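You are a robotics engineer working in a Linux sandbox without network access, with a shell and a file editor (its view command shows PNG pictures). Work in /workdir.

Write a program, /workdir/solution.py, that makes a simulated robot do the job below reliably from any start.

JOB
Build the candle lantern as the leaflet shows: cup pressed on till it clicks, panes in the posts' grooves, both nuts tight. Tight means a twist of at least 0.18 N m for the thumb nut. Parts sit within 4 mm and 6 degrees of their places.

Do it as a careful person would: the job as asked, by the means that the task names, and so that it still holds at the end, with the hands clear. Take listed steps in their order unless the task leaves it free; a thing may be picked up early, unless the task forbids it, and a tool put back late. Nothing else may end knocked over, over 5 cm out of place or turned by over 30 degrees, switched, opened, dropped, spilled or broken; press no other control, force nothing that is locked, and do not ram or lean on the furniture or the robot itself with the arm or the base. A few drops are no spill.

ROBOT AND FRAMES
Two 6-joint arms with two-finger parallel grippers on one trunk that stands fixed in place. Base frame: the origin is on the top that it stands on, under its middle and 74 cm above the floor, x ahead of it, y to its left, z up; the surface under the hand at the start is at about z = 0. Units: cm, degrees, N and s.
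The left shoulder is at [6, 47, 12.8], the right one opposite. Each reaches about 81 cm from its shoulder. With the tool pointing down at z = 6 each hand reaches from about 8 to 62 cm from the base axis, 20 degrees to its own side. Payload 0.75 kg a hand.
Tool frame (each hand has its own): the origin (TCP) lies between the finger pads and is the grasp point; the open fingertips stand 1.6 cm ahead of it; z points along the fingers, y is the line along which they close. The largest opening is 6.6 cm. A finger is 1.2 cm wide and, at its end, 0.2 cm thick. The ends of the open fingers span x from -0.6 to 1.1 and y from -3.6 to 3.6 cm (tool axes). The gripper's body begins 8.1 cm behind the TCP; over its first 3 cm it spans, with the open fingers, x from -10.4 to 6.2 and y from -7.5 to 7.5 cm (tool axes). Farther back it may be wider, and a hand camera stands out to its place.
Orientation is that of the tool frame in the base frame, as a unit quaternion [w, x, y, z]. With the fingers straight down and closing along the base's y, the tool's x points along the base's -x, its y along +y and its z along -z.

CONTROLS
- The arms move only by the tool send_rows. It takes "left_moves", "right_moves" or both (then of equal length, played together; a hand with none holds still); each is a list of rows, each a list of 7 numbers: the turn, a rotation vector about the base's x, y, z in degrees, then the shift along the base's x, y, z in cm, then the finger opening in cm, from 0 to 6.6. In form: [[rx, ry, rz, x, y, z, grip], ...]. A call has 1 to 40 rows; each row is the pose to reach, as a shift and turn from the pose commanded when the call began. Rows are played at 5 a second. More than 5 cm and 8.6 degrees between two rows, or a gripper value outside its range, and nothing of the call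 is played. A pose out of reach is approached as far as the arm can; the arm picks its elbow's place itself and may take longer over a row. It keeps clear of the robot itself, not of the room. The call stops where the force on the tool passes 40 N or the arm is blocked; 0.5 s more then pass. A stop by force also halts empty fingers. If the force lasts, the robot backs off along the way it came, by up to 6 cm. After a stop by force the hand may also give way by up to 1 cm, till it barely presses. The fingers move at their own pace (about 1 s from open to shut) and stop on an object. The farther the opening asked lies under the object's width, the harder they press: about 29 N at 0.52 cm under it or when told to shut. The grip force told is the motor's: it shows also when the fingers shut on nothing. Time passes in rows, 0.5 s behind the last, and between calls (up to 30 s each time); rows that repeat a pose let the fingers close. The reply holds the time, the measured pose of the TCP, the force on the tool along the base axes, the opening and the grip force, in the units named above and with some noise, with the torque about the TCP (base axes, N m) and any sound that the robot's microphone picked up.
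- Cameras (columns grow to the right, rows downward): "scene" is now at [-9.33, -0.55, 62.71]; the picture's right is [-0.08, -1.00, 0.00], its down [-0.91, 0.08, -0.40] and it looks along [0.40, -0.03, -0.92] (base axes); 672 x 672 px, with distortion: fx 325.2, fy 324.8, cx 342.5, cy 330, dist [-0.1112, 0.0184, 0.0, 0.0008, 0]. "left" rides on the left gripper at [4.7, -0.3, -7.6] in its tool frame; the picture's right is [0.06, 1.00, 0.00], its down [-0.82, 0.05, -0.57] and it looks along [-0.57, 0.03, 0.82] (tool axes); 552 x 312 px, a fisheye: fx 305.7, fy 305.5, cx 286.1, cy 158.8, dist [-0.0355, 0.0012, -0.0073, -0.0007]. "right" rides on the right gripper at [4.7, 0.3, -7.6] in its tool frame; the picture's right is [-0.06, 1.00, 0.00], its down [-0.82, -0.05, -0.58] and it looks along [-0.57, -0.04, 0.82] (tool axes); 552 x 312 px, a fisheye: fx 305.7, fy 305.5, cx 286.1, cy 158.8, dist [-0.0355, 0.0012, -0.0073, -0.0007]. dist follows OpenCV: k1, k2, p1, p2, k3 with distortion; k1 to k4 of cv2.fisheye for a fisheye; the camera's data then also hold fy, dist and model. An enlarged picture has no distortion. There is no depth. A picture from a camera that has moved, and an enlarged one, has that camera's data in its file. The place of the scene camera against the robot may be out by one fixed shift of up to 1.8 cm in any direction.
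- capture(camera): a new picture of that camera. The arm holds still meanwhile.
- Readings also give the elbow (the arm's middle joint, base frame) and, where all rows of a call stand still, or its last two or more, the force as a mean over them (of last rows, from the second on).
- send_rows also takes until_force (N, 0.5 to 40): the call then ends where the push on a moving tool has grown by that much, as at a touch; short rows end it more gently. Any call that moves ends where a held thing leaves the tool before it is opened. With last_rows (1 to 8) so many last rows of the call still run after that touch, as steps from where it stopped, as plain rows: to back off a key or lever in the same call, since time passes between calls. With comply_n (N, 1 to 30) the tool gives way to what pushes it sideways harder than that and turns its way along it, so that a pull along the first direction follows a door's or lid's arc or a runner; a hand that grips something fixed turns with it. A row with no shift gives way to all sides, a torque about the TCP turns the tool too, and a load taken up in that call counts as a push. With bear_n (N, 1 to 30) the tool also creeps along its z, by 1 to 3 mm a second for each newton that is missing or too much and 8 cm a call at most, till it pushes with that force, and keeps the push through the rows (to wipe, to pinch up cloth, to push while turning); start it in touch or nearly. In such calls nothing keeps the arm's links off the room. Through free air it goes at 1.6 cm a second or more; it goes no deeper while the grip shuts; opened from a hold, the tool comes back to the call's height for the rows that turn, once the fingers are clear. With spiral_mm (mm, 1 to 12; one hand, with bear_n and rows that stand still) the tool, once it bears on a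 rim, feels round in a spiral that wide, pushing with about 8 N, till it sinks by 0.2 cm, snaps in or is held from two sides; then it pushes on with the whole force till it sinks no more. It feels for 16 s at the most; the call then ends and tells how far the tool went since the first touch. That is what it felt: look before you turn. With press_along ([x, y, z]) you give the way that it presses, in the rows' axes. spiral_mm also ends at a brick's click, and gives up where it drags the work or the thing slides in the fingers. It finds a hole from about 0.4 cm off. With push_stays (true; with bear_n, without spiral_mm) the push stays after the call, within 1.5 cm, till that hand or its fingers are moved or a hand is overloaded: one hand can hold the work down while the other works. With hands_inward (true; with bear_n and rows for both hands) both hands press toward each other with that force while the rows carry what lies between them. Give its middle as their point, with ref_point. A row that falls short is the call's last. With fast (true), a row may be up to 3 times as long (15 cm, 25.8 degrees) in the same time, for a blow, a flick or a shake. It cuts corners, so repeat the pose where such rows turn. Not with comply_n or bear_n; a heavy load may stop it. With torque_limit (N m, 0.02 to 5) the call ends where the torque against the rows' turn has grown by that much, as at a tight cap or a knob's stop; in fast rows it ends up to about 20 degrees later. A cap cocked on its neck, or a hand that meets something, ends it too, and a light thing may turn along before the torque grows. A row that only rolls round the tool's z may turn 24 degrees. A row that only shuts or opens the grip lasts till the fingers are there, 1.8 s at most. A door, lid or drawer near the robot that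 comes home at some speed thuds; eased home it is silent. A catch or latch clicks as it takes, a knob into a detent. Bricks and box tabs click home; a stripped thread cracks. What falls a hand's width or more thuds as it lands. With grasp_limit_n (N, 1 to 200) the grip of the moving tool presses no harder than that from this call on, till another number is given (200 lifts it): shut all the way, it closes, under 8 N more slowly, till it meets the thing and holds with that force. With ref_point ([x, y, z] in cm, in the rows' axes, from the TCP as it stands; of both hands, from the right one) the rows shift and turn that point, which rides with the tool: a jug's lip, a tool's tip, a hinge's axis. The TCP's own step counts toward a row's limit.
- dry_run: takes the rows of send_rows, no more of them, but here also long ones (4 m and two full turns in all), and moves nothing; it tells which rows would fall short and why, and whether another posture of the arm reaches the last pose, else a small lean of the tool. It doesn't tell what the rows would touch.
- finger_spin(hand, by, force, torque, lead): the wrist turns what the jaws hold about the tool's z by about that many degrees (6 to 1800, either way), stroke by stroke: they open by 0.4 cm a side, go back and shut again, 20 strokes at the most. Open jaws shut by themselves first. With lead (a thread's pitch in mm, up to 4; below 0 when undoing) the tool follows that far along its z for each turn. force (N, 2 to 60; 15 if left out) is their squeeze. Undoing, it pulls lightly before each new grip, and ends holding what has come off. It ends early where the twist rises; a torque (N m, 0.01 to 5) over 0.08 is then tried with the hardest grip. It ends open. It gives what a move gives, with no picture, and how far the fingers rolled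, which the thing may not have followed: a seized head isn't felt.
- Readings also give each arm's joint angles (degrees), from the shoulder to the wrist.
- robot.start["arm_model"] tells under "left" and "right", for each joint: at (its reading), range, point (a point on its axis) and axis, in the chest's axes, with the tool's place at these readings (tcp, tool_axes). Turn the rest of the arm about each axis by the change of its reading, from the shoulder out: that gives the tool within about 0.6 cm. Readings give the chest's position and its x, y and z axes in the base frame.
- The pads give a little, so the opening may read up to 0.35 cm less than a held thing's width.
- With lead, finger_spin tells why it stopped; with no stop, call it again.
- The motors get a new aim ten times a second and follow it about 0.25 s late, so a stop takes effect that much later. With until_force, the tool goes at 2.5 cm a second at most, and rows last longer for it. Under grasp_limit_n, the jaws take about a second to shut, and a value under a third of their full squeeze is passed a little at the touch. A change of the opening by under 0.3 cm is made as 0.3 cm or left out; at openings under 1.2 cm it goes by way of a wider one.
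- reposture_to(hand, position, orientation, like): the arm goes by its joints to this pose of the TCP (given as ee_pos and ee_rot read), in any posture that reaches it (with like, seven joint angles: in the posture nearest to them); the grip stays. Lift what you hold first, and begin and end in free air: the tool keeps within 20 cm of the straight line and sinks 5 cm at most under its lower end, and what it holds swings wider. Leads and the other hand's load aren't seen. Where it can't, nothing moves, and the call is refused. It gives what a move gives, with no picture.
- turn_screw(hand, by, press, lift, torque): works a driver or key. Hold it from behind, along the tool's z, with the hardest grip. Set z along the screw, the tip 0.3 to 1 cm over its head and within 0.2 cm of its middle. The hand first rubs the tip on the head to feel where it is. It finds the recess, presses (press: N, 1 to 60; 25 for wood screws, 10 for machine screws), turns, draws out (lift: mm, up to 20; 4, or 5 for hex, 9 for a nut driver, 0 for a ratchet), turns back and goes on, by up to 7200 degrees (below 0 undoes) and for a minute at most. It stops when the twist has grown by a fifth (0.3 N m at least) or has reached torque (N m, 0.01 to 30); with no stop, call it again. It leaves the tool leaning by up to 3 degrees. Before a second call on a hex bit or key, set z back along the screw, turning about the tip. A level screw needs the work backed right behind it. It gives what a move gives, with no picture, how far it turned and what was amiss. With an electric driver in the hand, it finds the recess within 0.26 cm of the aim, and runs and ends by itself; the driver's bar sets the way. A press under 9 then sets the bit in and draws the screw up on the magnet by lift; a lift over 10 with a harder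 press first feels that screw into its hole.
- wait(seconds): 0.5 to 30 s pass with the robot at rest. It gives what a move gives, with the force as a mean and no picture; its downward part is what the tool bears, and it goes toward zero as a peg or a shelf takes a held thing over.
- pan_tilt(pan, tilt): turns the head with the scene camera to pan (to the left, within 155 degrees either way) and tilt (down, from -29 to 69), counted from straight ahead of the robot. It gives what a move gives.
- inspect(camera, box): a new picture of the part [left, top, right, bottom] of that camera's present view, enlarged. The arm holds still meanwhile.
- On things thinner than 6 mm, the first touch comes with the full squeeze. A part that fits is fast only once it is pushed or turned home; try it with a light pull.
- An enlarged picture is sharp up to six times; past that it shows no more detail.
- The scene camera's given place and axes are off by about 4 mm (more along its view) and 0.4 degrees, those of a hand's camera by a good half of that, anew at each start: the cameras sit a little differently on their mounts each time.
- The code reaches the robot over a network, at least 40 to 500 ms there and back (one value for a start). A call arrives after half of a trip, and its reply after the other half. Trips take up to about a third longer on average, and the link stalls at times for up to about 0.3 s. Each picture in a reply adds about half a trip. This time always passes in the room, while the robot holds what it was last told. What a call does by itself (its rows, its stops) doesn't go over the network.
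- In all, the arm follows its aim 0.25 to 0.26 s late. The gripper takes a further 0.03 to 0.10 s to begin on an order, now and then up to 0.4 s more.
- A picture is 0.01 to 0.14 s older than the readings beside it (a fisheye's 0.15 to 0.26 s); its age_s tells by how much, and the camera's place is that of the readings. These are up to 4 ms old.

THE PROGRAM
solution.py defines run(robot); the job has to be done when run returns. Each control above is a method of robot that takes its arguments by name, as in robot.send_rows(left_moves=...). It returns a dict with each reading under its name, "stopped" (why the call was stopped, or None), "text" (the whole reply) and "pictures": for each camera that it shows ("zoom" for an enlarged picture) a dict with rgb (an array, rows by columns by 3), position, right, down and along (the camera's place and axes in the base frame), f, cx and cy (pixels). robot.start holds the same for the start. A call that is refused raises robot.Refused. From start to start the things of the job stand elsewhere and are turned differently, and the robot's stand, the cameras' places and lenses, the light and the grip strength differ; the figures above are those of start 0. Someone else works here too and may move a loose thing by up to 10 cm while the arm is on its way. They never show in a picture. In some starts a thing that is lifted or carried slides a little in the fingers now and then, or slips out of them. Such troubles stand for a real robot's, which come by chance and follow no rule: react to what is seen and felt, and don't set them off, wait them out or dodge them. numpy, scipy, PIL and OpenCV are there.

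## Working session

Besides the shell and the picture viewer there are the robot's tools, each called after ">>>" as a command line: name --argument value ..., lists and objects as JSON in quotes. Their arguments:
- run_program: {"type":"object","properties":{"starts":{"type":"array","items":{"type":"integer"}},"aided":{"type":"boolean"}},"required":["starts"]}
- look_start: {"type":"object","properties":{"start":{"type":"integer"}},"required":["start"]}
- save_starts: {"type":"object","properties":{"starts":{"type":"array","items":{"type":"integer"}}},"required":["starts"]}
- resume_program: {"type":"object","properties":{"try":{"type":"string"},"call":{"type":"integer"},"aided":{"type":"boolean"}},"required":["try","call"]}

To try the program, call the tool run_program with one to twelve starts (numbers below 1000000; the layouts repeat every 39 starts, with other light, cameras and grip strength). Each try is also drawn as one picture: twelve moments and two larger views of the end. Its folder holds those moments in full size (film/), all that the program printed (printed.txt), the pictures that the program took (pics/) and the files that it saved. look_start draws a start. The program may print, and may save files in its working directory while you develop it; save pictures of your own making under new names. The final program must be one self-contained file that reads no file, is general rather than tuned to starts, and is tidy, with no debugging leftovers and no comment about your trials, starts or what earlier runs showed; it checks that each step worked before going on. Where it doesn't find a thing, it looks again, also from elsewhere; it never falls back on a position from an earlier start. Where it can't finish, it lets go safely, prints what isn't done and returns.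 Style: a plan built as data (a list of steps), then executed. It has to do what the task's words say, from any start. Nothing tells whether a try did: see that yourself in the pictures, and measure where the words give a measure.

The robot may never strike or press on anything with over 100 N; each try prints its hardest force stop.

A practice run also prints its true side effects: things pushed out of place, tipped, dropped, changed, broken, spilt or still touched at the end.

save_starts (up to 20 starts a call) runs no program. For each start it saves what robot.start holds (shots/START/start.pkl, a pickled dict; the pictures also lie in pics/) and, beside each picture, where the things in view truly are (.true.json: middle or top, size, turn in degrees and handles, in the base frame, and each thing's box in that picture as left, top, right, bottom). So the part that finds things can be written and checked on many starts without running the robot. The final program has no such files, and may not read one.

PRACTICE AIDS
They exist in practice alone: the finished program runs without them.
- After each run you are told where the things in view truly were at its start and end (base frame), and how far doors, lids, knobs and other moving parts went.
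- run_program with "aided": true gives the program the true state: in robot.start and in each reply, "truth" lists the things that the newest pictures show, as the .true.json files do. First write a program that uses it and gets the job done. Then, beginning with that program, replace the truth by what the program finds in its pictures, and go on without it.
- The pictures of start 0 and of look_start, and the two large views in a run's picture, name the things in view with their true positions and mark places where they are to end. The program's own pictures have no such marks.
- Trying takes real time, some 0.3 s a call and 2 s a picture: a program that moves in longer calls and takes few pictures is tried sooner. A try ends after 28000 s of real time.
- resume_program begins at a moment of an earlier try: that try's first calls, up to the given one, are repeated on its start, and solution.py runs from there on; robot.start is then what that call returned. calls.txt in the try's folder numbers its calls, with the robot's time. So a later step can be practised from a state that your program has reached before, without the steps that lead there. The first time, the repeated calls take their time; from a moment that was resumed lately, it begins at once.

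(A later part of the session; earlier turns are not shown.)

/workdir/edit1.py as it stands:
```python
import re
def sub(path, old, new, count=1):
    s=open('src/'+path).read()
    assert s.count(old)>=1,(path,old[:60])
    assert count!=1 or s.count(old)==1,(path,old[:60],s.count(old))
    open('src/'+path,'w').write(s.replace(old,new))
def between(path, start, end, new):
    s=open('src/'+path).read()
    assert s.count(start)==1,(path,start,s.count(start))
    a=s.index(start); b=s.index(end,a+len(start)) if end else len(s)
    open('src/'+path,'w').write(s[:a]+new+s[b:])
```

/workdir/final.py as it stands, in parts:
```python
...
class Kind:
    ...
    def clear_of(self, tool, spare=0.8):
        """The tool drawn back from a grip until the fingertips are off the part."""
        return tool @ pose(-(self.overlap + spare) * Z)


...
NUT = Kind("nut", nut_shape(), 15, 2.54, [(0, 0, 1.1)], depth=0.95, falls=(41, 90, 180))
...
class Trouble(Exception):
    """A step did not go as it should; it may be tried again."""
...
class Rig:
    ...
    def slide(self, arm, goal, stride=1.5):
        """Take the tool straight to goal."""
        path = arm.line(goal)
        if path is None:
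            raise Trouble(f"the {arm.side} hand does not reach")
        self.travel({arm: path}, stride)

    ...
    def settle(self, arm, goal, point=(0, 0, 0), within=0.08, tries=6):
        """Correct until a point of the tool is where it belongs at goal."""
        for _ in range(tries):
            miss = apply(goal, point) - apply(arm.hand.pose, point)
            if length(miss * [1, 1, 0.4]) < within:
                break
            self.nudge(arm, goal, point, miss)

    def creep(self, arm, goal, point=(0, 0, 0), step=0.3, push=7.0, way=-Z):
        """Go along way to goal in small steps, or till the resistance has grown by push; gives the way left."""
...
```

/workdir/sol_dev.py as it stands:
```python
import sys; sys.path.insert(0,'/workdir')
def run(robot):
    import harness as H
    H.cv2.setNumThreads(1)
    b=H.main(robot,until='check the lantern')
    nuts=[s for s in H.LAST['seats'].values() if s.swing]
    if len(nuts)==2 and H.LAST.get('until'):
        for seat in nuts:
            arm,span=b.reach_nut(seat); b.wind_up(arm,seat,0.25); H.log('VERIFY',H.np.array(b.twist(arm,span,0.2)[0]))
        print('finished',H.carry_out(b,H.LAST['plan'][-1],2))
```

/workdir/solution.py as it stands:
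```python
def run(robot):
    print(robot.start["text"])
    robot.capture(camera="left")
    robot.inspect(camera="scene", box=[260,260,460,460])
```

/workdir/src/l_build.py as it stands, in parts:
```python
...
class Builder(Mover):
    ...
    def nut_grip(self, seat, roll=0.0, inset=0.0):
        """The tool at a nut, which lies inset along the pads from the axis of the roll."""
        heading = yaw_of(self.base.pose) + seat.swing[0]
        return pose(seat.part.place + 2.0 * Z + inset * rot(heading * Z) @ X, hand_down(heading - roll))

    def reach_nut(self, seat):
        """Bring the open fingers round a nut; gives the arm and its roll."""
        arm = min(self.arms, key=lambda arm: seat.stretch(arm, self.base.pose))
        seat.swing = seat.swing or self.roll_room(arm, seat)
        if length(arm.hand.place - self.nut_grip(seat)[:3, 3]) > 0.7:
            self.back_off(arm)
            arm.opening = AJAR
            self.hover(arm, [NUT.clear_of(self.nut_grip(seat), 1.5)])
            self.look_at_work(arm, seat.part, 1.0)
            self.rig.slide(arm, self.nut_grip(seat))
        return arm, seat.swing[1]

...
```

>>> resume_program --try "069_start187" --call 786

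```text
start 187: the program ran to its end; ended at 1279 s after 2 calls; force stops 1, the hardest at 40 N; side effects: lantern nut is still touched; picture: runs/071_start187/film.png
truly, at the start (base frame, cm): lantern base middle [34.9, -0.9, 9.5], turned 16.0 degrees; beeswax candle middle [25.8, -18.2, 3.5], turned -67.0 degrees; corner post middle [42.5, 30.4, 8.5], turned -90.0 degrees; glass pane middle [40.5, -24.4, 7.0], turned 0.0 degrees; corner post middle [42.5, 24.8, 8.5], turned 0.0 degrees; glass pane middle [40.5, -29.4, 7.0], turned 0.0 degrees; corner post middle [42.5, 19.2, 8.5], turned -90.0 degrees; glass pane middle [40.5, -34.6, 7.0], turned 0.0 degrees; corner post middle [42.5, 13.6, 8.5], turned 180.0 degrees; glass pane middle [40.5, -39.4, 7.0], turned 0.0 degrees; top frame middle [15.9, 30.4, 0.8], turned 8.0 degrees; copper hood middle [40.9, -17.0, 2.8], turned 171.0 degrees; strap handle middle [52.8, -48.1, 3.8], turned -169.0 degrees; candle cup middle [13.5, -13.7, 1.7], turned 33.0 degrees; thumb nut middle [21.4, -24.2, 0.8], turned -105.0 degrees; thumb nut middle [27.2, -41.3, 0.8], turned -110.0 degrees
truly, at the end (base frame, cm): lantern base middle [15.7, -5.7, 9.5], turned 49.0 degrees; corner post middle [22.5, -5.3, 8.7], turned 139.0 degrees; glass pane middle [12.5, -9.3, 8.7], turned 138.0 degrees; corner post middle [16.1, -12.5, 8.7], turned 47.0 degrees; glass pane middle [19.4, -8.9, 8.7], turned 49.0 degrees; corner post middle [8.9, -6.1, 8.7], turned -41.0 degrees; glass pane middle [12.1, -2.4, 8.7], turned 48.0 degrees; corner post middle [15.3, 1.1, 8.7], turned -131.0 degrees; glass pane middle [18.8, -2.0, 8.7], turned 139.0 degrees; top frame middle [15.7, -5.7, 16.0], turned -131.0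 degrees; copper hood middle [15.7, -5.8, 18.8], turned 139.0 degrees; strap handle middle [15.6, -5.8, 20.6], turned -131.0 degrees; candle cup middle [15.7, -5.8, 3.9], turned 38.0 degrees; thumb nut middle [10.1, -12.1, 18.5], turned -86.0 degrees; thumb nut middle [21.3, 0.6, 18.5], turned -59.0 degrees
t: 1278.3
left_ee_pos: [20.63, 0.29, 20.58]
left_ee_rot: [0.003, 0.69, 0.724, -0.026]
left_ft_force: [4.1, -11.7, 6.0]
left_mean force: [0.02, -9.77, 19.97]
left_moment: [0.32, 0.03, 0.02]
left_grip_width: 3.39
left_grip_force: 0.1
left_joint angles: [71.6, 26.1, 0.0, 57.4, 2.4, 94.9, -15.4]
left_elbow: [11.79, 29.4, 37.11]
right_ee_pos: [26.96, -47.07, 38.69]
right_ee_rot: [0.009, -0.004, 1.0, 0.004]
right_ft_force: [-0.4, 0.6, -3.0]
right_mean force: [0.58, 0.2, -1.64]
right_moment: [0.01, -0.26, 0.02]
right_grip_width: 4.52
right_grip_force: 0.0
right_joint angles: [-0.6, -20.6, 0.0, 79.1, 0.4, 120.6, -0.8]
right_elbow: [1.01, -46.9, 43.0]
left joints allow a turn about the tool's z of: [160.0, -190.0]
chest position: [-0.02, -0.02, 12.81]
chest axes: [[1.0, 0.0, 0.0], [0.0, 1.0, 0.0], [0.0, 0.0, 1.0]]
head pan, tilt: [0.1, 61.9]
stops so far: 1, the hardest at 40 N
stopped in row 12 (left hand): the force on the tool passed its limit at 40 N (the readings are from after the stop); the commanded pose is now the measured one
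```

```bash
cd /workdir && ls runs/071_start187/pics | grep -v json; python3 - <<'EOF'
import cv2,glob,numpy as np
fs=['runs/069_start187/pics/840_left.png','runs/069_start187/pics/841_zoom.png']+sorted(glob.glob('runs/071_start187/pics/*left.png'))[-1:]+sorted(glob.glob('runs/071_start187/pics/*zoom.png'))[-1:]
ims=[cv2.imread(f) for f in fs]; print(fs,[i.shape for i in ims])
ims=[cv2.resize(i,(int(i.shape[1]*450/i.shape[0]),450)) for i in ims]
rows=[np.hstack(ims[:2]),np.hstack(ims[2:])]
cv2.imwrite('o.jpg',np.vstack(rows))
EOF
```

```text
845_left.png
846_zoom.png
['runs/069_start187/pics/840_left.png', 'runs/069_start187/pics/841_zoom.png', 'runs/071_start187/pics/845_left.png', 'runs/071_start187/pics/846_zoom.png'] [(312, 552, 3), (672, 672, 3), (312, 552, 3), (672, 672, 3)]
```

View /workdir/o.jpg

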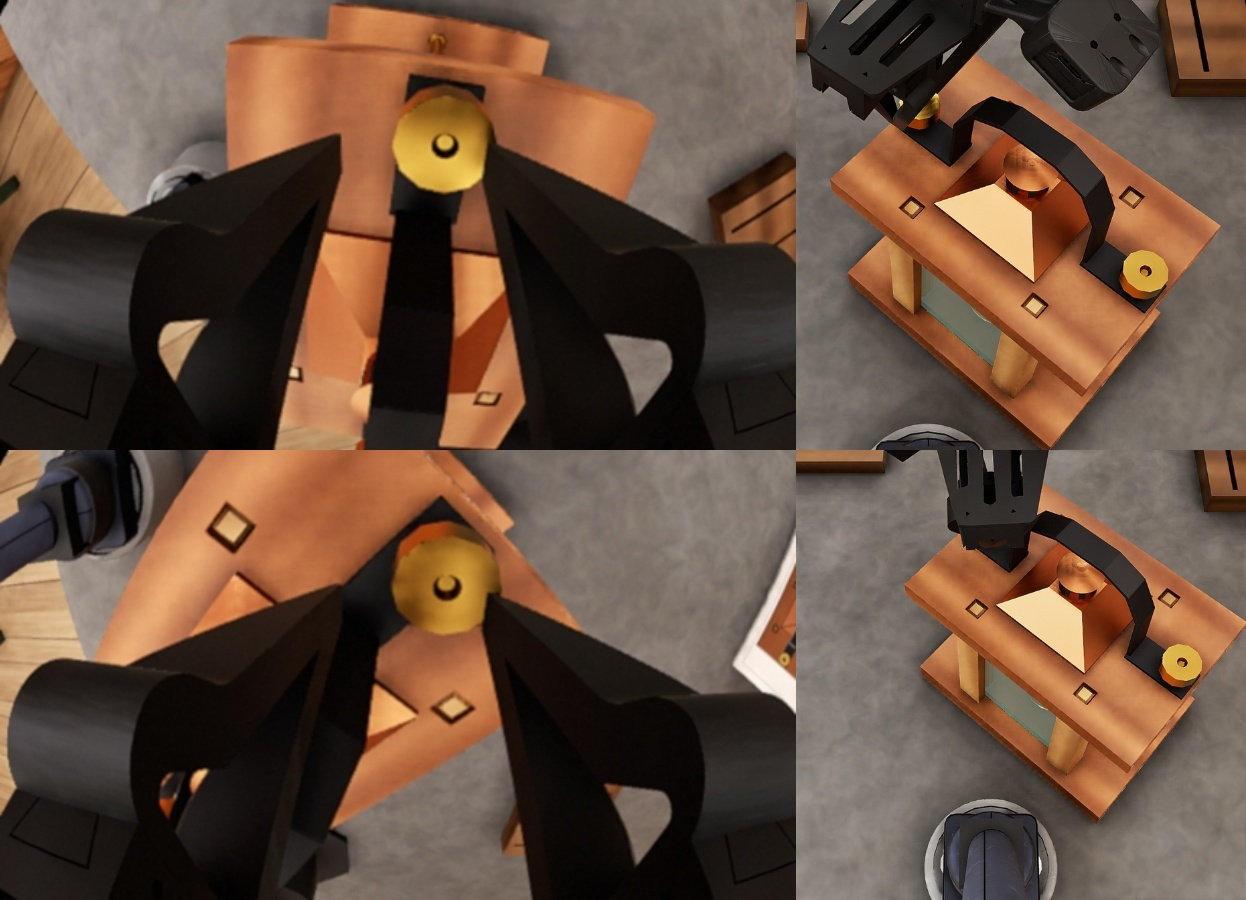

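```bash
cd /workdir && cat > e2.py <<'EOF'
from edit1 import *
sub('l_build.py','''            self.rig.slide(arm, self.nut_grip(seat))
        return arm''','''            self.rig.slide(arm, NUT.clear_of(self.nut_grip(seat), 0.5))
            self.rig.settle(arm, NUT.clear_of(self.nut_grip(seat), 0.5), within=0.12)
            if self.rig.creep(arm, self.nut_grip(seat), step=0.5) > 0.4:
                raise Trouble(f"the fingers do not get round the {seat.name}")
        return arm''')
EOF
python3 e2.py && python3 build.py && cp sol_dev.py solution.py
```

```text
2982 lines; long: []
```

>>> run_program --starts '[152,153,154,155,156,157,158,159,160,161,162,163]' --aided true

```text
start 152: the program ran to its end; ended at 1747 s after 1045 calls; force stops 0; side effects: none; picture: runs/072_start152/film.png
truly, at the start (base frame, cm): lantern base middle [44.0, 1.9, 9.5], turned -84.0 degrees; beeswax candle middle [30.3, 1.3, 3.5], turned 127.0 degrees; corner post middle [42.5, 40.4, 8.5], turned -90.0 degrees; glass pane middle [40.5, -14.4, 7.0], turned 0.0 degrees; corner post middle [42.5, 34.8, 8.5], turned 0.0 degrees; glass pane middle [40.5, -19.4, 7.0], turned 0.0 degrees; corner post middle [42.5, 29.2, 8.5], turned -90.0 degrees; glass pane middle [40.5, -24.6, 7.0], turned 0.0 degrees; corner post middle [42.5, 23.6, 8.5], turned 180.0 degrees; glass pane middle [40.5, -29.4, 7.0], turned 0.0 degrees; top frame middle [13.6, 25.1, 0.8], turned -26.0 degrees; copper hood middle [26.4, -6.9, 2.8], turned 172.0 degrees; strap handle middle [25.9, -33.5, 3.8], turned -95.0 degrees; candle cup middle [30.9, 11.2, 1.7], turned -69.0 degrees; thumb nut middle [41.6, -39.2, 0.8], turned -79.0 degrees; thumb nut middle [5.9, -28.2,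 0.8], turned 150.0 degrees
truly, at the end (base frame, cm): lantern base middle [18.3, -6.7, 9.5], turned 30.0 degrees; beeswax candle middle [18.3, -6.6, 7.1], turned -98.0 degrees; corner post middle [24.8, -8.5, 8.7], turned 120.0 degrees; glass pane middle [14.2, -9.1, 8.7], turned 120.0 degrees; corner post middle [16.5, -13.3, 8.7], turned 30.0 degrees; glass pane middle [20.7, -10.9, 8.7], turned 29.0 degrees; corner post middle [11.7, -4.9, 8.7], turned -60.0 degrees; glass pane middle [15.9, -2.5, 8.7], turned 30.0 degrees; corner post middle [20.1, -0.1, 8.7], turned -150.0 degrees; glass pane middle [22.5, -4.4, 8.7], turned 120.0 degrees; top frame middle [18.2, -6.8, 16.0], turned -150.0 degrees; copper hood middle [18.2, -6.9, 18.8], turned -151.0 degrees; strap handle middle [18.2, -6.8, 20.6], turned -150.0 degrees; candle cup middle [18.3, -6.7, 3.9], turned 20.0 degrees; thumb nut middle [10.9, -10.9, 17.9], turned 132.0 degrees; thumb nut middle [25.7, -2.5, 17.9], turned 173.0 degrees
finished True

start 153: the program ran to its end; ended at 1938 s after 1119 calls; force stops 0; side effects: none; picture: runs/072_start153/film.png
truly, at the start (base frame, cm): lantern base middle [33.7, 6.4, 9.5], turned 146.0 degrees; beeswax candle middle [24.6, -27.3, 3.5], turned -6.0 degrees; corner post middle [42.5, 40.4, 8.5], turned -90.0 degrees; glass pane middle [40.5, -14.4, 7.0], turned 0.0 degrees; corner post middle [42.5, 34.8, 8.5], turned 0.0 degrees; glass pane middle [40.5, -19.4, 7.0], turned 0.0 degrees; corner post middle [42.5, 29.2, 8.5], turned -90.0 degrees; glass pane middle [40.5, -24.6, 7.0], turned 0.0 degrees; corner post middle [42.5, 23.6, 8.5], turned 180.0 degrees; glass pane middle [40.5, -29.4, 7.0], turned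 0.0 degrees; top frame middle [27.3, 34.2, 0.8], turned 87.0 degrees; copper hood middle [11.9, -19.6, 2.8], turned 112.0 degrees; strap handle middle [46.1, -37.7, 3.8], turned -11.0 degrees; candle cup middle [13.3, 17.7, 1.7], turned 21.0 degrees; thumb nut middle [13.4, -11.2, 0.8], turned -28.0 degrees; thumb nut middle [50.5, -20.8, 0.8], turned -95.0 degrees
truly, at the end (base frame, cm): lantern base middle [18.7, -6.5, 9.5], turned 30.0 degrees; beeswax candle middle [18.8, -6.6, 7.1], turned -81.0 degrees; corner post middle [12.1, -4.8, 8.7], turned -60.0 degrees; glass pane middle [14.5, -9.0, 8.7], turned 120.0 degrees; corner post middle [20.4, 0.1, 8.7], turned -150.0 degrees; glass pane middle [21.1, -10.6, 8.7], turned 31.0 degrees; corner post middle [25.3, -8.2, 8.7], turned 118.0 degrees; glass pane middle [16.3, -2.3, 8.7], turned 31.0 degrees; corner post middle [17.0, -13.1, 8.7], turned 31.0 degrees; glass pane middle [22.9, -4.1, 8.7], turned 120.0 degrees; top frame middle [18.7, -6.6, 16.0], turned 30.0 degrees; copper hood middle [18.7, -6.5, 18.8], turned -150.0 degrees; strap handle middle [18.6, -6.5, 20.6], turned 31.0 degrees; candle cup middle [18.7, -6.5, 3.9], turned -83.0 degrees; thumb nut middle [11.4, -10.9, 17.9], turned 10.0 degrees; thumb nut middle [26.0, -2.2, 17.9], turned 85.0 degrees
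set nut 1 on its rod: a move was cut short
finished True

start 154: the program ran to its end; ended at 1930 s after 1073 calls; force stops 0; side effects: none; picture: runs/072_start154/film.png
truly, at the start (base frame, cm): lantern base middle [44.5, 3.4, 9.5], turned 168.0 degrees; beeswax candle middle [30.3, 10.0, 3.5], turned -35.0 degrees; corner post middle [47.5, 45.4, 8.5], turned -90.0 degrees; glass pane middle [45.5, -9.4, 7.0], turned 0.0 degrees; corner post middle [47.5, 39.8, 8.5], turned 0.0 degrees; glass pane middle [45.5, -14.4, 7.0], turned 0.0 degrees; corner post middle [47.5, 34.2, 8.5], turned -90.0 degrees; glass pane middle [45.5, -19.6, 7.0], turned 0.0 degrees; corner post middle [47.5, 28.6, 8.5], turned 180.0 degrees; glass pane middle [45.5, -24.4, 7.0], turned 0.0 degrees; top frame middle [24.9, 33.0, 0.8], turned -24.0 degrees; copper hood middle [13.7, -24.7, 2.8], turned 123.0 degrees; strap handle middle [35.4, -29.5, 3.8], turned -84.0 degrees; candle cup middle [23.4, 11.6, 1.7], turned 122.0 degrees; thumb nut middle [17.1, -10.6, 0.8], turned -119.0 degrees; thumb nut middle [23.6, -29.7, 0.8], turned 145.0 degrees
truly, at the end (base frame, cm): lantern base middle [16.5, -6.4, 9.5], turned -142.0 degrees; beeswax candle middle [16.5, -6.4, 7.1], turned 62.0 degrees; corner post middle [23.3, -7.2, 8.7], turned 127.0 degrees; glass pane middle [12.8, -9.2, 8.7], turned 128.0 degrees; corner post middle [15.7, -13.1, 8.7], turned 35.0 degrees; glass pane middle [19.5, -10.1, 8.7], turned 37.0 degrees; corner post middle [9.8, -5.5, 8.7], turned -50.0 degrees; glass pane middle [13.6, -2.5, 8.7], turned 38.0 degrees; corner post middle [17.4, 0.4, 8.7], turned -142.0 degrees; glass pane middle [20.4, -3.4, 8.7],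 turned 127.0 degrees; top frame middle [16.5, -6.4, 16.0], turned -143.0 degrees; copper hood middle [16.5, -6.3, 18.8], turned 127.0 degrees; strap handle middle [16.5, -6.5, 20.6], turned -142.0 degrees; candle cup middle [16.5, -6.4, 3.9], turned 145.0 degrees; thumb nut middle [9.8, -11.6, 17.9], turned 104.0 degrees; thumb nut middle [23.3, -1.2, 17.9], turned -157.0 degrees
slide pane 1 in: the hood is not where it was
finished True

start 155: the program ran to its end; ended at 1793 s after 1030 calls; force stops 0; side effects: none; picture: runs/072_start155/film.png
truly, at the start (base frame, cm): lantern base middle [33.0, 17.0, 9.5], turned -95.0 degrees; beeswax candle middle [14.1, 13.1, 3.5], turned 142.0 degrees; corner post middle [47.5, 45.4, 8.5], turned -90.0 degrees; glass pane middle [45.5, -9.4, 7.0], turned 0.0 degrees; corner post middle [47.5, 39.8, 8.5], turned 0.0 degrees; glass pane middle [45.5, -14.4, 7.0], turned 0.0 degrees; corner post middle [47.5, 34.2, 8.5], turned -90.0 degrees; glass pane middle [45.5, -19.6, 7.0], turned 0.0 degrees; corner post middle [47.5, 28.6, 8.5], turned 180.0 degrees; glass pane middle [45.5, -24.4, 7.0], turned 0.0 degrees; top frame middle [29.6, 41.2, 0.8], turned 99.0 degrees; copper hood middle [49.3, 6.3, 2.8], turned 45.0 degrees; strap handle middle [25.7, -24.5, 3.8], turned 155.0 degrees; candle cup middle [32.1, -10.2, 1.7], turned -4.0 degrees; thumb nut middle [25.5, -2.0, 0.8], turned -2.0 degrees; thumb nut middle [42.7, -31.6, 0.8], turned -177.0 degrees
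truly, at the end (base frame, cm): lantern base middle [17.3, -5.3, 9.5], turned -134.0 degrees; beeswax candle middle [17.3, -5.3, 7.1], turned 129.0 degrees; corner post middle [24.1, -5.1, 8.7], turned 136.0 degrees; glass pane middle [14.0, -8.6, 8.7], turned 136.0 degrees; corner post middle [17.5, -12.1, 8.7], turned 45.0 degrees; glass pane middle [20.9, -8.6, 8.7], turned 47.0 degrees; corner post middle [10.5, -5.4, 8.7], turned -44.0 degrees; glass pane middle [13.9, -1.9, 8.7], turned 46.0 degrees; corner post middle [17.2, 1.5, 8.7], turned -133.0 degrees; glass pane middle [20.6, -1.7, 8.7], turned 136.0 degrees; top frame middle [17.3, -5.2, 16.0], turned -134.0 degrees; copper hood middle [17.3, -5.1, 18.8], turned 46.0 degrees; strap handle middle [17.3, -5.4, 20.6], turned -133.0 degrees; candle cup middle [17.3, -5.3, 3.9], turned 117.0 degrees; thumb nut middle [11.4, -11.4, 17.9], turned 91.0 degrees; thumb nut middle [23.2, 0.9, 17.9], turned 96.0 degrees
finished True

start 156: the program ran to its end; ended at 1743 s after 1081 calls; force stops 0; side effects: none; picture: runs/072_start156/film.png
truly, at the start (base frame, cm): lantern base middle [28.5, 0.4, 9.5], turned 5.0 degrees; beeswax candle middle [12.0, 5.4, 3.5], turned -111.0 degrees; corner post middle [37.5, 35.4, 8.5], turned -90.0 degrees; glass pane middle [35.5, -19.4, 7.0], turned 0.0 degrees; corner post middle [37.5, 29.8, 8.5], turned 0.0 degrees; glass pane middle [35.5, -24.4, 7.0], turned 0.0 degrees; corner post middle [37.5, 24.2, 8.5], turned -90.0 degrees; glass pane middle [35.5, -29.6, 7.0], turned 0.0 degrees; corner post middle [37.5, 18.6, 8.5], turned 180.0 degrees; glass pane middle [35.5, -34.4, 7.0], turned 0.0 degrees; top frame middle [9.3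, 26.1, 0.8], turned 14.0 degrees; copper hood middle [6.6, -32.0, 2.8], turned 91.0 degrees; strap handle middle [24.4, -37.7, 3.8], turned -87.0 degrees; candle cup middle [26.2, 16.6, 1.7], turned 82.0 degrees; thumb nut middle [11.8, -4.2, 0.8], turned -74.0 degrees; thumb nut middle [22.3, -20.9, 0.8], turned -57.0 degrees
truly, at the end (base frame, cm): lantern base middle [15.6, -6.1, 9.5], turned 40.0 degrees; beeswax candle middle [15.6, -6.0, 7.1], turned -117.0 degrees; corner post middle [16.2, 0.6, 8.7], turned -140.0 degrees; glass pane middle [11.9, -9.1, 8.7], turned 130.0 degrees; corner post middle [15.0, -12.9, 8.7], turned 40.0 degrees; glass pane middle [18.8, -9.7, 8.7], turned 40.0 degrees; corner post middle [22.4, -6.7, 8.7], turned 130.0 degrees; glass pane middle [12.5, -2.5, 8.7], turned 40.0 degrees; corner post middle [8.8, -5.5, 8.7], turned -50.0 degrees; glass pane middle [19.2, -3.0, 8.7], turned 130.0 degrees; top frame middle [15.6, -6.1, 16.0], turned -140.0 degrees; copper hood middle [15.6, -6.2, 18.8], turned 129.0 degrees; strap handle middle [15.6, -6.2, 20.6], turned -140.0 degrees; candle cup middle [15.6, -6.1, 3.9], turned 106.0 degrees; thumb nut middle [9.1, -11.5, 17.9], turned -45.0 degrees; thumb nut middle [22.1, -0.7, 17.9], turned 84.0 degrees
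put the hood in: the fingers missed the hood
finished True

start 157: the program ran to its end; ended at 1726 s after 964 calls; force stops 0; side effects: none; picture: runs/072_start157/film.png
truly, at the start (base frame, cm): lantern base middle [33.3, 12.0, 9.5], turned -96.0 degrees; beeswax candle middle [19.1, 32.9, 3.5], turned 107.0 degrees; corner post middle [47.5, 45.4, 8.5], turned -90.0 degrees; glass pane middle [45.5, -9.4, 7.0], turned 0.0 degrees; corner post middle [47.5, 39.8, 8.5], turned 0.0 degrees; glass pane middle [45.5, -14.4, 7.0], turned 0.0 degrees; corner post middle [47.5, 34.2, 8.5], turned -90.0 degrees; glass pane middle [45.5, -19.6, 7.0], turned 0.0 degrees; corner post middle [47.5, 28.6, 8.5], turned 180.0 degrees; glass pane middle [45.5, -24.4, 7.0], turned 0.0 degrees; top frame middle [32.1, 40.2, 0.8], turned 88.0 degrees; copper hood middle [15.7, -1.1, 2.8], turned -1.0 degrees; strap handle middle [28.6, -32.2, 3.8], turned -136.0 degrees; candle cup middle [36.1, -6.9, 1.7], turned 132.0 degrees; thumb nut middle [53.5, -31.9, 0.8], turned 101.0 degrees; thumb nut middle [47.7, -37.5, 0.8], turned -11.0 degrees
truly, at the end (base frame, cm): lantern base middle [18.8, -7.3, 9.5], turned -150.0 degrees; beeswax candle middle [18.8, -7.4, 7.1], turned 47.0 degrees; corner post middle [20.6, -0.8, 8.7], turned -151.0 degrees; glass pane middle [14.7, -9.7, 8.7], turned 120.0 degrees; corner post middle [17.0, -13.9, 8.7], turned 29.0 degrees; glass pane middle [21.2, -11.4, 8.7], turned 29.0 degrees; corner post middle [12.2, -5.5, 8.7], turned -60.0 degrees; glass pane middle [16.5, -3.1, 8.7], turned 30.0 degrees; corner post middle [25.3, -9.1, 8.7], turned 119.0 degrees; glass pane middle [22.9, -5.1, 8.7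], turned 120.0 degrees; top frame middle [18.8, -7.4, 16.0], turned 29.0 degrees; copper hood middle [18.8, -7.4, 18.8], turned 30.0 degrees; strap handle middle [18.7, -7.4, 20.6], turned -150.0 degrees; candle cup middle [18.8, -7.3, 3.9], turned 176.0 degrees; thumb nut middle [11.4, -11.5, 17.9], turned -9.0 degrees; thumb nut middle [26.2, -3.1, 17.9], turned 4.0 degrees
finished True

start 158: the program ran to its end; ended at 1824 s after 1050 calls; force stops 0; side effects: none; picture: runs/072_start158/film.png
truly, at the start (base frame, cm): lantern base middle [29.5, 9.0, 9.5], turned -1.0 degrees; beeswax candle middle [47.4, -20.9, 3.5], turned -68.0 degrees; corner post middle [42.5, 40.4, 8.5], turned -90.0 degrees; glass pane middle [40.5, -14.4, 7.0], turned 0.0 degrees; corner post middle [42.5, 34.8, 8.5], turned 0.0 degrees; glass pane middle [40.5, -19.4, 7.0], turned 0.0 degrees; corner post middle [42.5, 29.2, 8.5], turned -90.0 degrees; glass pane middle [40.5, -24.6, 7.0], turned 0.0 degrees; corner post middle [42.5, 23.6, 8.5], turned 180.0 degrees; glass pane middle [40.5, -29.4, 7.0], turned 0.0 degrees; top frame middle [18.1, 28.8, 0.8], turned 176.0 degrees; copper hood middle [28.1, -14.6, 2.8], turned 20.0 degrees; strap handle middle [37.3, -39.6, 3.8], turned 152.0 degrees; candle cup middle [6.9, -15.4, 1.7], turned 24.0 degrees; thumb nut middle [15.0, -32.3, 0.8], turned -18.0 degrees; thumb nut middle [22.1, -30.3, 0.8], turned -139.0 degrees
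truly, at the end (base frame, cm): lantern base middle [16.1, -6.0, 9.5], turned 46.0 degrees; beeswax candle middle [16.1, -6.1, 7.1], turned -143.0 degrees; corner post middle [22.9, -6.0, 8.7], turned 135.0 degrees; glass pane middle [12.8, -9.5, 8.7], turned 135.0 degrees; corner post middle [16.1, -12.9, 8.7], turned 46.0 degrees; glass pane middle [19.6, -9.4, 8.7], turned 45.0 degrees; corner post middle [9.3, -6.1, 8.7], turned -45.0 degrees; glass pane middle [12.7, -2.6, 8.7], turned 46.0 degrees; corner post middle [16.0, 0.8, 8.7], turned -134.0 degrees; glass pane middle [19.5, -2.5, 8.7], turned 136.0 degrees; top frame middle [16.1, -6.1, 16.0], turned 45.0 degrees; copper hood middle [16.2, -6.1, 18.8], turned -45.0 degrees; strap handle middle [16.0, -6.1, 20.6], turned -134.0 degrees; candle cup middle [16.1, -6.0, 3.9], turned 8.0 degrees; thumb nut middle [10.1, -12.1, 17.9], turned 166.0 degrees; thumb nut middle [22.0, 0.0, 17.9], turned -41.0 degrees
finished True

start 159: the program ran to its end; ended at 1919 s after 1100 calls; force stops 0; side effects: none; picture: runs/072_start159/film.png
truly, at the start (base frame, cm): lantern base middle [37.8, 9.9, 9.5], turned -89.0 degrees; beeswax candle middle [20.2, 4.3, 3.5], turned 67.0 degrees; corner post middle [47.5, 45.4, 8.5], turned -90.0 degrees; glass pane middle [45.5, -9.4, 7.0], turned 0.0 degrees; corner post middle [47.5, 39.8, 8.5], turned 0.0 degrees; glass pane middle [45.5, -14.4, 7.0], turned 0.0 degrees; corner post middle [47.5, 34.2, 8.5], turned -90.0 degrees; glass pane middle [45.5, -19.6, 7.0], turned 0.0 degrees; corner post middle [47.5, 28.6, 8.5], turned 180.0 degrees; glass pane middle [45.5, -24.4, 7.0], turned 0.0 degrees; top frame middle [29.2, 44.3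, 0.8], turned -84.0 degrees; copper hood middle [18.1, -25.0, 2.8], turned -103.0 degrees; strap handle middle [31.9, -18.5, 3.8], turned 100.0 degrees; candle cup middle [55.4, 11.0, 1.7], turned -175.0 degrees; thumb nut middle [37.8, 23.3, 0.8], turned -63.0 degrees; thumb nut middle [24.2, -11.8, 0.8], turned -30.0 degrees
truly, at the end (base frame, cm): lantern base middle [17.2, -3.7, 9.5], turned -136.0 degrees; beeswax candle middle [17.2, -3.7, 7.1], turned 50.0 degrees; corner post middle [17.0, -10.5, 8.7], turned 44.0 degrees; glass pane middle [13.6, -7.0, 8.7], turned 133.0 degrees; corner post middle [17.4, 3.1, 8.7], turned -136.0 degrees; glass pane middle [20.5, -7.1, 8.7], turned 44.0 degrees; corner post middle [10.4, -3.5, 8.7], turned -46.0 degrees; glass pane middle [13.9, -0.1, 8.7], turned 44.0 degrees; corner post middle [24.0, -3.8, 8.7], turned 134.0 degrees; glass pane middle [20.6, -0.3, 8.7], turned 134.0 degrees; top frame middle [17.1, -3.7, 16.0], turned 44.0 degrees; copper hood middle [17.0, -3.7, 18.8], turned -46.0 degrees; strap handle middle [17.2, -3.8, 20.6], turned 43.0 degrees; candle cup middle [17.2, -3.7, 3.9], turned 122.0 degrees; thumb nut middle [11.1, -9.6, 17.9], turned 21.0 degrees; thumb nut middle [23.4, 2.2, 17.9], turned -164.0 degrees
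set nut 2 on its rod: a move was cut short
finished True

start 160: the program ran to its end; ended at 1966 s after 1128 calls; force stops 0; side effects: none; picture: runs/072_start160/film.png
truly, at the start (base frame, cm): lantern base middle [38.7, 10.0, 9.5], turned -90.0 degrees; beeswax candle middle [15.6, 2.0, 3.5], turned 65.0 degrees; corner post middle [47.5, 45.4, 8.5], turned -90.0 degrees; glass pane middle [45.5, -9.4, 7.0], turned 0.0 degrees; corner post middle [47.5, 39.8, 8.5], turned 0.0 degrees; glass pane middle [45.5, -14.4, 7.0], turned 0.0 degrees; corner post middle [47.5, 34.2, 8.5], turned -90.0 degrees; glass pane middle [45.5, -19.6, 7.0], turned 0.0 degrees; corner post middle [47.5, 28.6, 8.5], turned 180.0 degrees; glass pane middle [45.5, -24.4, 7.0], turned 0.0 degrees; top frame middle [24.0, 32.5, 0.8], turned -82.0 degrees; copper hood middle [15.5, -34.1, 2.8], turned -116.0 degrees; strap handle middle [36.9, -2.7, 3.8], turned 0.0 degrees; candle cup middle [32.5, -9.2, 1.7], turned -95.0 degrees; thumb nut middle [28.1, 17.6, 0.8], turned -47.0 degrees; thumb nut middle [26.1, -17.5, 0.8], turned 49.0 degrees
truly, at the end (base frame, cm): lantern base middle [16.8, -5.6, 9.5], turned -138.0 degrees; beeswax candle middle [16.8, -5.7, 7.1], turned 48.0 degrees; corner post middle [16.4, -12.4, 8.7], turned 42.0 degrees; glass pane middle [13.2, -8.9, 8.7], turned -48.0 degrees; corner post middle [17.1, 1.2, 8.7], turned -136.0 degrees; glass pane middle [20.0, -9.2, 8.7], turned 42.0 degrees; corner post middle [10.0, -5.3, 8.7], turned -46.0 degrees; glass pane middle [13.5, -2.1, 8.7], turned 42.0 degrees; corner post middle [23.6, -5.9, 8.7], turned 133.0 degrees; glass pane middle [20.3, -2.4, 8.7], turned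 132.0 degrees; top frame middle [16.8, -5.7, 16.0], turned -138.0 degrees; copper hood middle [16.7, -5.8, 18.8], turned -48.0 degrees; strap handle middle [16.8, -5.7, 20.6], turned 42.0 degrees; candle cup middle [16.8, -5.6, 3.9], turned 53.0 degrees; thumb nut middle [23.0, 0.1, 17.9], turned -68.0 degrees; thumb nut middle [10.5, -11.3, 17.9], turned -77.0 degrees
press the cup on: the left hand does not reach
press the cup on: the left hand does not reach
press the cup on: the left hand does not reach
press the cup on: the left hand does not reach
put the top frame on: there is no room to grip the frame anew
finished True

start 161: the program ran to its end; ended at 2153 s after 1325 calls; force stops 0; side effects: lantern handle is still touched; picture: runs/072_start161/film.png
truly, at the start (base frame, cm): lantern base middle [31.1, -0.7, 9.5], turned -163.0 degrees; beeswax candle middle [14.0, -1.1, 3.5], turned 154.0 degrees; corner post middle [42.5, 30.4, 8.5], turned -90.0 degrees; glass pane middle [40.5, -24.4, 7.0], turned 0.0 degrees; corner post middle [42.5, 24.8, 8.5], turned 0.0 degrees; glass pane middle [40.5, -29.4, 7.0], turned 0.0 degrees; corner post middle [42.5, 19.2, 8.5], turned -90.0 degrees; glass pane middle [40.5, -34.6, 7.0], turned 0.0 degrees; corner post middle [42.5, 13.6, 8.5], turned 180.0 degrees; glass pane middle [40.5, -39.4, 7.0], turned 0.0 degrees; top frame middle [13.7, 26.9, 0.8], turned -157.0 degrees; copper hood middle [24.9, -26.6, 2.8], turned 123.0 degrees; strap handle middle [29.8, -45.3, 3.8], turned -92.0 degrees; candle cup middle [12.7, -19.2, 1.7], turned 74.0 degrees; thumb nut middle [24.4, -13.4, 0.8], turned 17.0 degrees; thumb nut middle [43.1, -49.9, 0.8], turned 27.0 degrees
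truly, at the end (base frame, cm): lantern base middle [14.0, -4.3, 9.5], turned -129.0 degrees; corner post middle [20.8, -3.5, 8.7], turned 142.0 degrees; glass pane middle [11.1, -8.0, 8.7], turned 141.0 degrees; corner post middle [14.8, -11.0, 8.7], turned 51.0 degrees; glass pane middle [17.8, -7.2, 8.7], turned 51.0 degrees; corner post middle [7.3, -5.0, 8.7], turned -38.0 degrees; glass pane middle [10.2, -1.2, 8.7], turned 51.0 degrees; corner post middle [13.3, 2.5, 8.7], turned -128.0 degrees; glass pane middle [17.1, -0.5, 8.7], turned 141.0 degrees; top frame middle [14.1, -4.3, 16.0], turned 52.0 degrees; copper hood middle [14.1, -4.3, 18.8], turned 142.0 degrees; strap handle middle [3.7, -3.9, 20.6], turned -55.0 degrees; candle cup middle [14.0, -4.3, 3.9], turned 96.0 degrees; thumb nut middle [8.7, -10.9, 17.9], turned 66.0 degrees; thumb nut middle [19.3, 2.4, 17.6], turned 56.0 degrees
slide pane 4 in: the pane does not sit right
put the strap on: the strap or the base is not where it should be
tighten the nuts: the nut 1 does not get tight
tighten the nuts: the fingers do not get round the nut 2
tighten the nuts: the fingers do not get round the nut 2
tighten the nuts: the fingers do not get round the nut 2
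check the lantern: the strap does not sit right
check the lantern: the strap does not sit right
finished False

start 162: the program ran to its end; ended at 1679 s after 1016 calls; force stops 0; side effects: none; picture: runs/072_start162/film.png
truly, at the start (base frame, cm): lantern base middle [27.8, -1.3, 9.5], turned -66.0 degrees; beeswax candle middle [-0.2, -20.8, 3.5], turned -116.0 degrees; corner post middle [37.5, 35.4, 8.5], turned -90.0 degrees; glass pane middle [35.5, -19.4, 7.0], turned 0.0 degrees; corner post middle [37.5, 29.8, 8.5], turned 0.0 degrees; glass pane middle [35.5, -24.4, 7.0], turned 0.0 degrees; corner post middle [37.5, 24.2, 8.5], turned -90.0 degrees; glass pane middle [35.5, -29.6, 7.0], turned 0.0 degrees; corner post middle [37.5, 18.6, 8.5], turned 180.0 degrees; glass pane middle [35.5, -34.4, 7.0], turned 0.0 degrees; top frame middle [12.9, 28.6, 0.8], turned -163.0 degrees; copper hood middle [9.3, -9.0, 2.8], turned 21.0 degrees; strap handle middle [27.0, -42.6, 3.8], turned 156.0 degrees; candle cup middle [10.5, 9.7, 1.7], turned -143.0 degrees; thumb nut middle [6.3, -27.2, 0.8], turned 90.0 degrees; thumb nut middle [21.7, -28.0, 0.8], turned 59.0 degrees
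truly, at the end (base frame, cm): lantern base middle [16.7, -5.7, 9.5], turned -134.0 degrees; beeswax candle middle [16.8, -5.7, 7.1], turned 139.0 degrees; corner post middle [9.9, -5.7, 8.7], turned -44.0 degrees; glass pane middle [13.4, -9.1, 8.7], turned 136.0 degrees; corner post middle [16.6, 1.1, 8.7], turned -134.0 degrees; glass pane middle [20.2, -9.0, 8.7], turned 45.0 degrees; corner post middle [23.5, -5.6, 8.7], turned 136.0 degrees; glass pane middle [13.3, -2.3, 8.7], turned 46.0 degrees; corner post middle [16.8, -12.5, 8.7], turned 47.0 degrees; glass pane middle [20.1, -2.2, 8.7], turned 136.0 degrees; top frame middle [16.7, -5.7, 16.0], turned 46.0 degrees; copper hood middle [16.7, -5.6, 18.8], turned -44.0 degrees; strap handle middle [16.6, -5.7, 20.6], turned -134.0 degrees; candle cup middle [16.7, -5.7, 3.9], turned 128.0 degrees; thumb nut middle [10.7, -11.8, 17.9], turned 28.0 degrees; thumb nut middle [22.6, 0.4, 17.9], turned 10.0 degrees
finished True

start 163: the program ran to its end; ended at 1647 s after 1133 calls; force stops 0; side effects: none; picture: runs/072_start163/film.png
truly, at the start (base frame, cm): lantern base middle [39.5, 10.0, 9.5], turned -90.0 degrees; beeswax candle middle [28.2, 3.4, 3.5], turned 130.0 degrees; corner post middle [47.5, 45.4, 8.5], turned -90.0 degrees; glass pane middle [45.5, -9.4, 7.0], turned 0.0 degrees; corner post middle [47.5, 39.8, 8.5], turned 0.0 degrees; glass pane middle [45.5, -14.4, 7.0], turned 0.0 degrees; corner post middle [47.5, 34.2, 8.5], turned -90.0 degrees; glass pane middle [45.5, -19.6, 7.0], turned 0.0 degrees; corner post middle [47.5, 28.6, 8.5], turned 180.0 degrees; glass pane middle [45.5, -24.4, 7.0], turned 0.0 degrees; top frame middle [31.4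, 37.2, 0.8], turned 106.0 degrees; copper hood middle [31.4, -6.8, 2.8], turned 27.0 degrees; strap handle middle [24.5, -17.7, 3.8], turned -18.0 degrees; candle cup middle [24.5, 20.3, 1.7], turned -65.0 degrees; thumb nut middle [55.3, 5.6, 0.8], turned -42.0 degrees; thumb nut middle [41.9, -37.6, 0.8], turned 64.0 degrees
truly, at the end (base frame, cm): lantern base middle [15.9, -6.0, 9.5], turned -136.0 degrees; beeswax candle middle [15.9, -6.0, 7.1], turned 86.0 degrees; corner post middle [12.4, -11.9, 3.3], turned 30.0 degrees; glass pane middle [12.5, -9.4, 10.8], turned 134.0 degrees; corner post middle [16.0, 0.8, 8.7], turned -135.0 degrees; glass pane middle [19.3, -9.3, 8.7], turned 45.0 degrees; corner post middle [15.8, -12.8, 8.7], turned 45.0 degrees; glass pane middle [12.5, -2.5, 8.7], turned 45.0 degrees; corner post middle [22.7, -6.0, 8.7], turned 134.0 degrees; glass pane middle [19.2, -2.6, 8.7], turned 135.0 degrees; top frame middle [31.4, 37.2, 0.8], turned 106.0 degrees; copper hood middle [31.8, -33.8, 2.8], turned -63.0 degrees; strap handle middle [27.7, -25.9, 3.8], turned 28.0 degrees; candle cup middle [15.9, -6.0, 3.9], turned -80.0 degrees; thumb nut middle [55.3, 5.6, 0.8], turned -42.0 degrees; thumb nut middle [41.9, -37.6, 0.8], turned 64.0 degrees
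slide pane 4 in: the pane does not sit right
slide pane 4 in: the pane does not sit right
slide pane 4 in: the pane does not sit right
slide pane 4 in: the pane does not sit right
slide pane 4 in: the pane does not sit right
slide pane 4 in: the pane does not sit right
slide pane 4 in: the pane does not sit right
slide pane 4 in: the pane does not sit right
slide pane 4 in: the pane does not sit right
slide pane 4 in: the pane does not sit right
not done: slide pane 4 in
```

```bash
cd /workdir && cat tt.py && awk '/===== slide pane 4/{f=1} f' runs/072_start163/log.txt | cut -c1-230 | head -42
```

```text
import sys,json
run,names,a,b=sys.argv[1],sys.argv[2].split(','),int(sys.argv[3]),int(sys.argv[4]); last=None
for l in open('runs/%s/truth.txt'%run):
    n,t=json.loads(l)
    if a<=n<=b:
        s=[(x[0][-6:],x[1],x[2],x[3]) for x in t if any(k in x[0] for k in names)]
        if s!=last and s: print(n,s); last=s
[534 791s] ===== slide pane 4 in  cpu 69 rss 230 02:04
[534 791s] WAY pane 4 right 3.5
[536 796s] look r OK pane 0.68/59 pane r 0.74/73 | hand [-0.    0.    0.    0.01  0.   -0.  ] | pane [-0.    0.01  0.   -0.86 -0.12  0.01] | pane rack [ 0.02 -0.02 -0.   -0.    0.    0.06] 0.2s
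[541 802s] look r OK pane 0.87/77 pane r 0.76/76 | hand [-0.    0.01 -0.01 -0.02 -0.    0.03] | pane [-0.    0.    0.01 -0.16 -0.07  0.07] | pane rack [ 0.   -0.01  0.    0.    0.   -0.03] 0.2s
[553 823s] INHAND pane sunk -0.20 [ 0.08  0.01 -0.33 -0.09  0.52  0.06] 0.79
[556 826s] look r OK pane 0.82/143 base 0.73/344 cup 0.56/107 candle 0.74/61 | hand [ 0.01 -0.02  0.01 -0.07  0.03  0.  ] | pane [-0.01  0.02 -0.03  0.17  0.16  0.  ] | base [-0.   -0.   -0.   -0.   -0.   -0.01] 1.1s
[559 829s] look r OK pane 0.77/136 base 0.73/341 cup 0.53/112 candle 0.76/67 | hand [ 0.01  0.02  0.08  0.05 -0.04 -0.06] | pane [-0.   -0.   -0.   -0.08  0.05 -0.  ] | base [ 0.   -0.   -0.   -0.   -0.    0.02] 1.2s
[562 834s] entry 14.5 0.09387751022022428 [-0.04 -0.03 14.14  0.19 -0.03  0.16]
[565 836s] look r OK pane 0.83/127 base 0.74/347 cup 0.52/115 candle 0.75/64 | hand [-0.    0.   -0.03 -0.07  0.02  0.02] | pane [ 0.    0.    0.    0.06 -0.04 -0.03] | base [ 0.    0.   -0.   -0.   -0.   -0.01] 1.2s
[569 842s] entry 13.0 -0.014711410844952866 [-0.02 -0.1  12.54  0.01  0.24  0.  ]
[571 842s] swung 0.05 0.82 [ 0.03  0.01 -0.01 -0.04  0.3   0.  ]
[588 867s] seated 2.299514925255026 [ 0.24  0.28  2.3   0.78 -0.19 -0.38]
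[592 871s] look r OK pane 0.79/102 base 0.76/392 cup 0.59/114 candle 0.80/36 | hand [ 0.01 -0.01 -0.04 -0.02  0.04  0.  ] | pane [-0.02 -0.01  0.02 -0.08 -0.    0.17] | base [-0.    0.    0.   -0.   -0.   -0.01] 0.9s
[592 871s] DONE pane 4 [-0.03  0.06  2.32 -0.02  0.97 -0.33]
[592 871s] PRINT slide pane 4 in: the pane does not sit right
[597 882s] still frame 0.94 1.0 [-0.05 -0.02]
[597 882s] still base 0.58 1.0 [ 0.02 -0.01]
[597 882s] still post rack 0.91 1.0 [-0.06  0.  ]
[597 882s] still pane rack 0.89 1.0 [-0.04 -0.  ]
[597 882s] still hood 0.83 0.9 [-0.03 -0.08]
[597 882s] still strap 0.88 1.0 [-0.11  0.05]
[597 882s] still nut 0.93 1.0 [0.01 0.02]
[597 882s] still nut 0.78 1.0 [ 0.03 -0.01]
[599 888s] look r OK pane 0.75/61 base 0.72/130 | hand [ 0.    0.   -0.01 -0.04 -0.03  0.  ] | pane [ 0.   -0.    0.    0.03  0.2   0.08] | base [-0.02 -0.    0.    0.    0.   -0.08] 0.2s
[601 890s] look r OK pane 0.72/75 base 0.72/134 | hand [ 0.    0.   -0.    0.    0.02  0.  ] | pane [0.   0.   0.01 0.   0.   0.04] | base [-0.01 -0.    0.   -0.   -0.   -0.  ] 0.2s
[610 905s] INHAND pane sunk 0.06 [-0.03 -0.    0.15 -0.06 -3.69  0.07] 0.77
[613 908s] look r OK pane 0.84/121 base 0.77/294 cup 0.62/133 candle 0.58/29 | hand [ 0.01  0.01  0.03  0.04 -0.03  0.02] | pane [ 0.01 -0.01  0.01 -0.06  0.    0.01] | base [ 0.03  0.01 -0.   -0.   -0.    0.11] 1.0s
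[617 912s] look r OK pane 0.84/117 base 0.77/311 cup 0.61/114 candle 0.59/27 | hand [ 0.   -0.   -0.   -0.04 -0.   -0.  ] | pane [-0.    0.01 -0.01  0.    0.03 -0.02] | base [ 0.01 -0.    0.    0.   -0.   -0.02] 1.0s
[620 918s] entry 14.5 -0.06880369294158584 [-0.04 -0.01 13.98 -0.01  0.09  0.03]
[623 919s] look r OK pane 0.85/105 base 0.76/323 cup 0.59/103 candle 0.64/25 | hand [-0.01 -0.    0.02 -0.08  0.03  0.02] | pane [-0.    0.01 -0.01  0.07 -0.04  0.01] | base [-0.   -0.   -0.    0.   -0.   -0.02] 1.1s
[626 924s] entry 13.0 -0.02441655312254376 [ 0.04  0.   12.53 -0.24  0.17  0.12]
[628 924s] swung 0.02 0.88 [ 0.01 -0.01  0.    0.02  0.11  0.03]
[645 948s] seated 2.282361537427007 [ 0.24  0.26  2.28  0.74 -0.28 -0.32]
[649 952s] look r OK pane 0.78/88 base 0.74/387 cup 0.69/52 candle 0.73/34 | hand [ 0.03 -0.01 -0.01  0.08  0.06 -0.05] | pane [-0.   -0.02  0.06  0.18  0.37  0.07] | base [-0.01 -0.    0.    0.   -0.    0.01] 0.7s
[649 952s] DONE pane 4 [ 0.01  0.02  2.35  0.38  1.26 -0.67]
[649 952s] PRINT slide pane 4 in: the pane does not sit right
[654 964s] still frame 0.94 1.0 [-0.05 -0.02]
[654 964s] still base 0.57 1.0 [-0.   -0.01]
[654 964s] still post rack 0.91 1.0 [-0.07  0.  ]
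[654 964s] still pane rack 0.89 1.0 [-0.05  0.01]
[654 964s] still hood 0.85 0.9 [-0.03 -0.07]
[654 964s] still strap 0.88 1.0 [-0.1   0.05]
```

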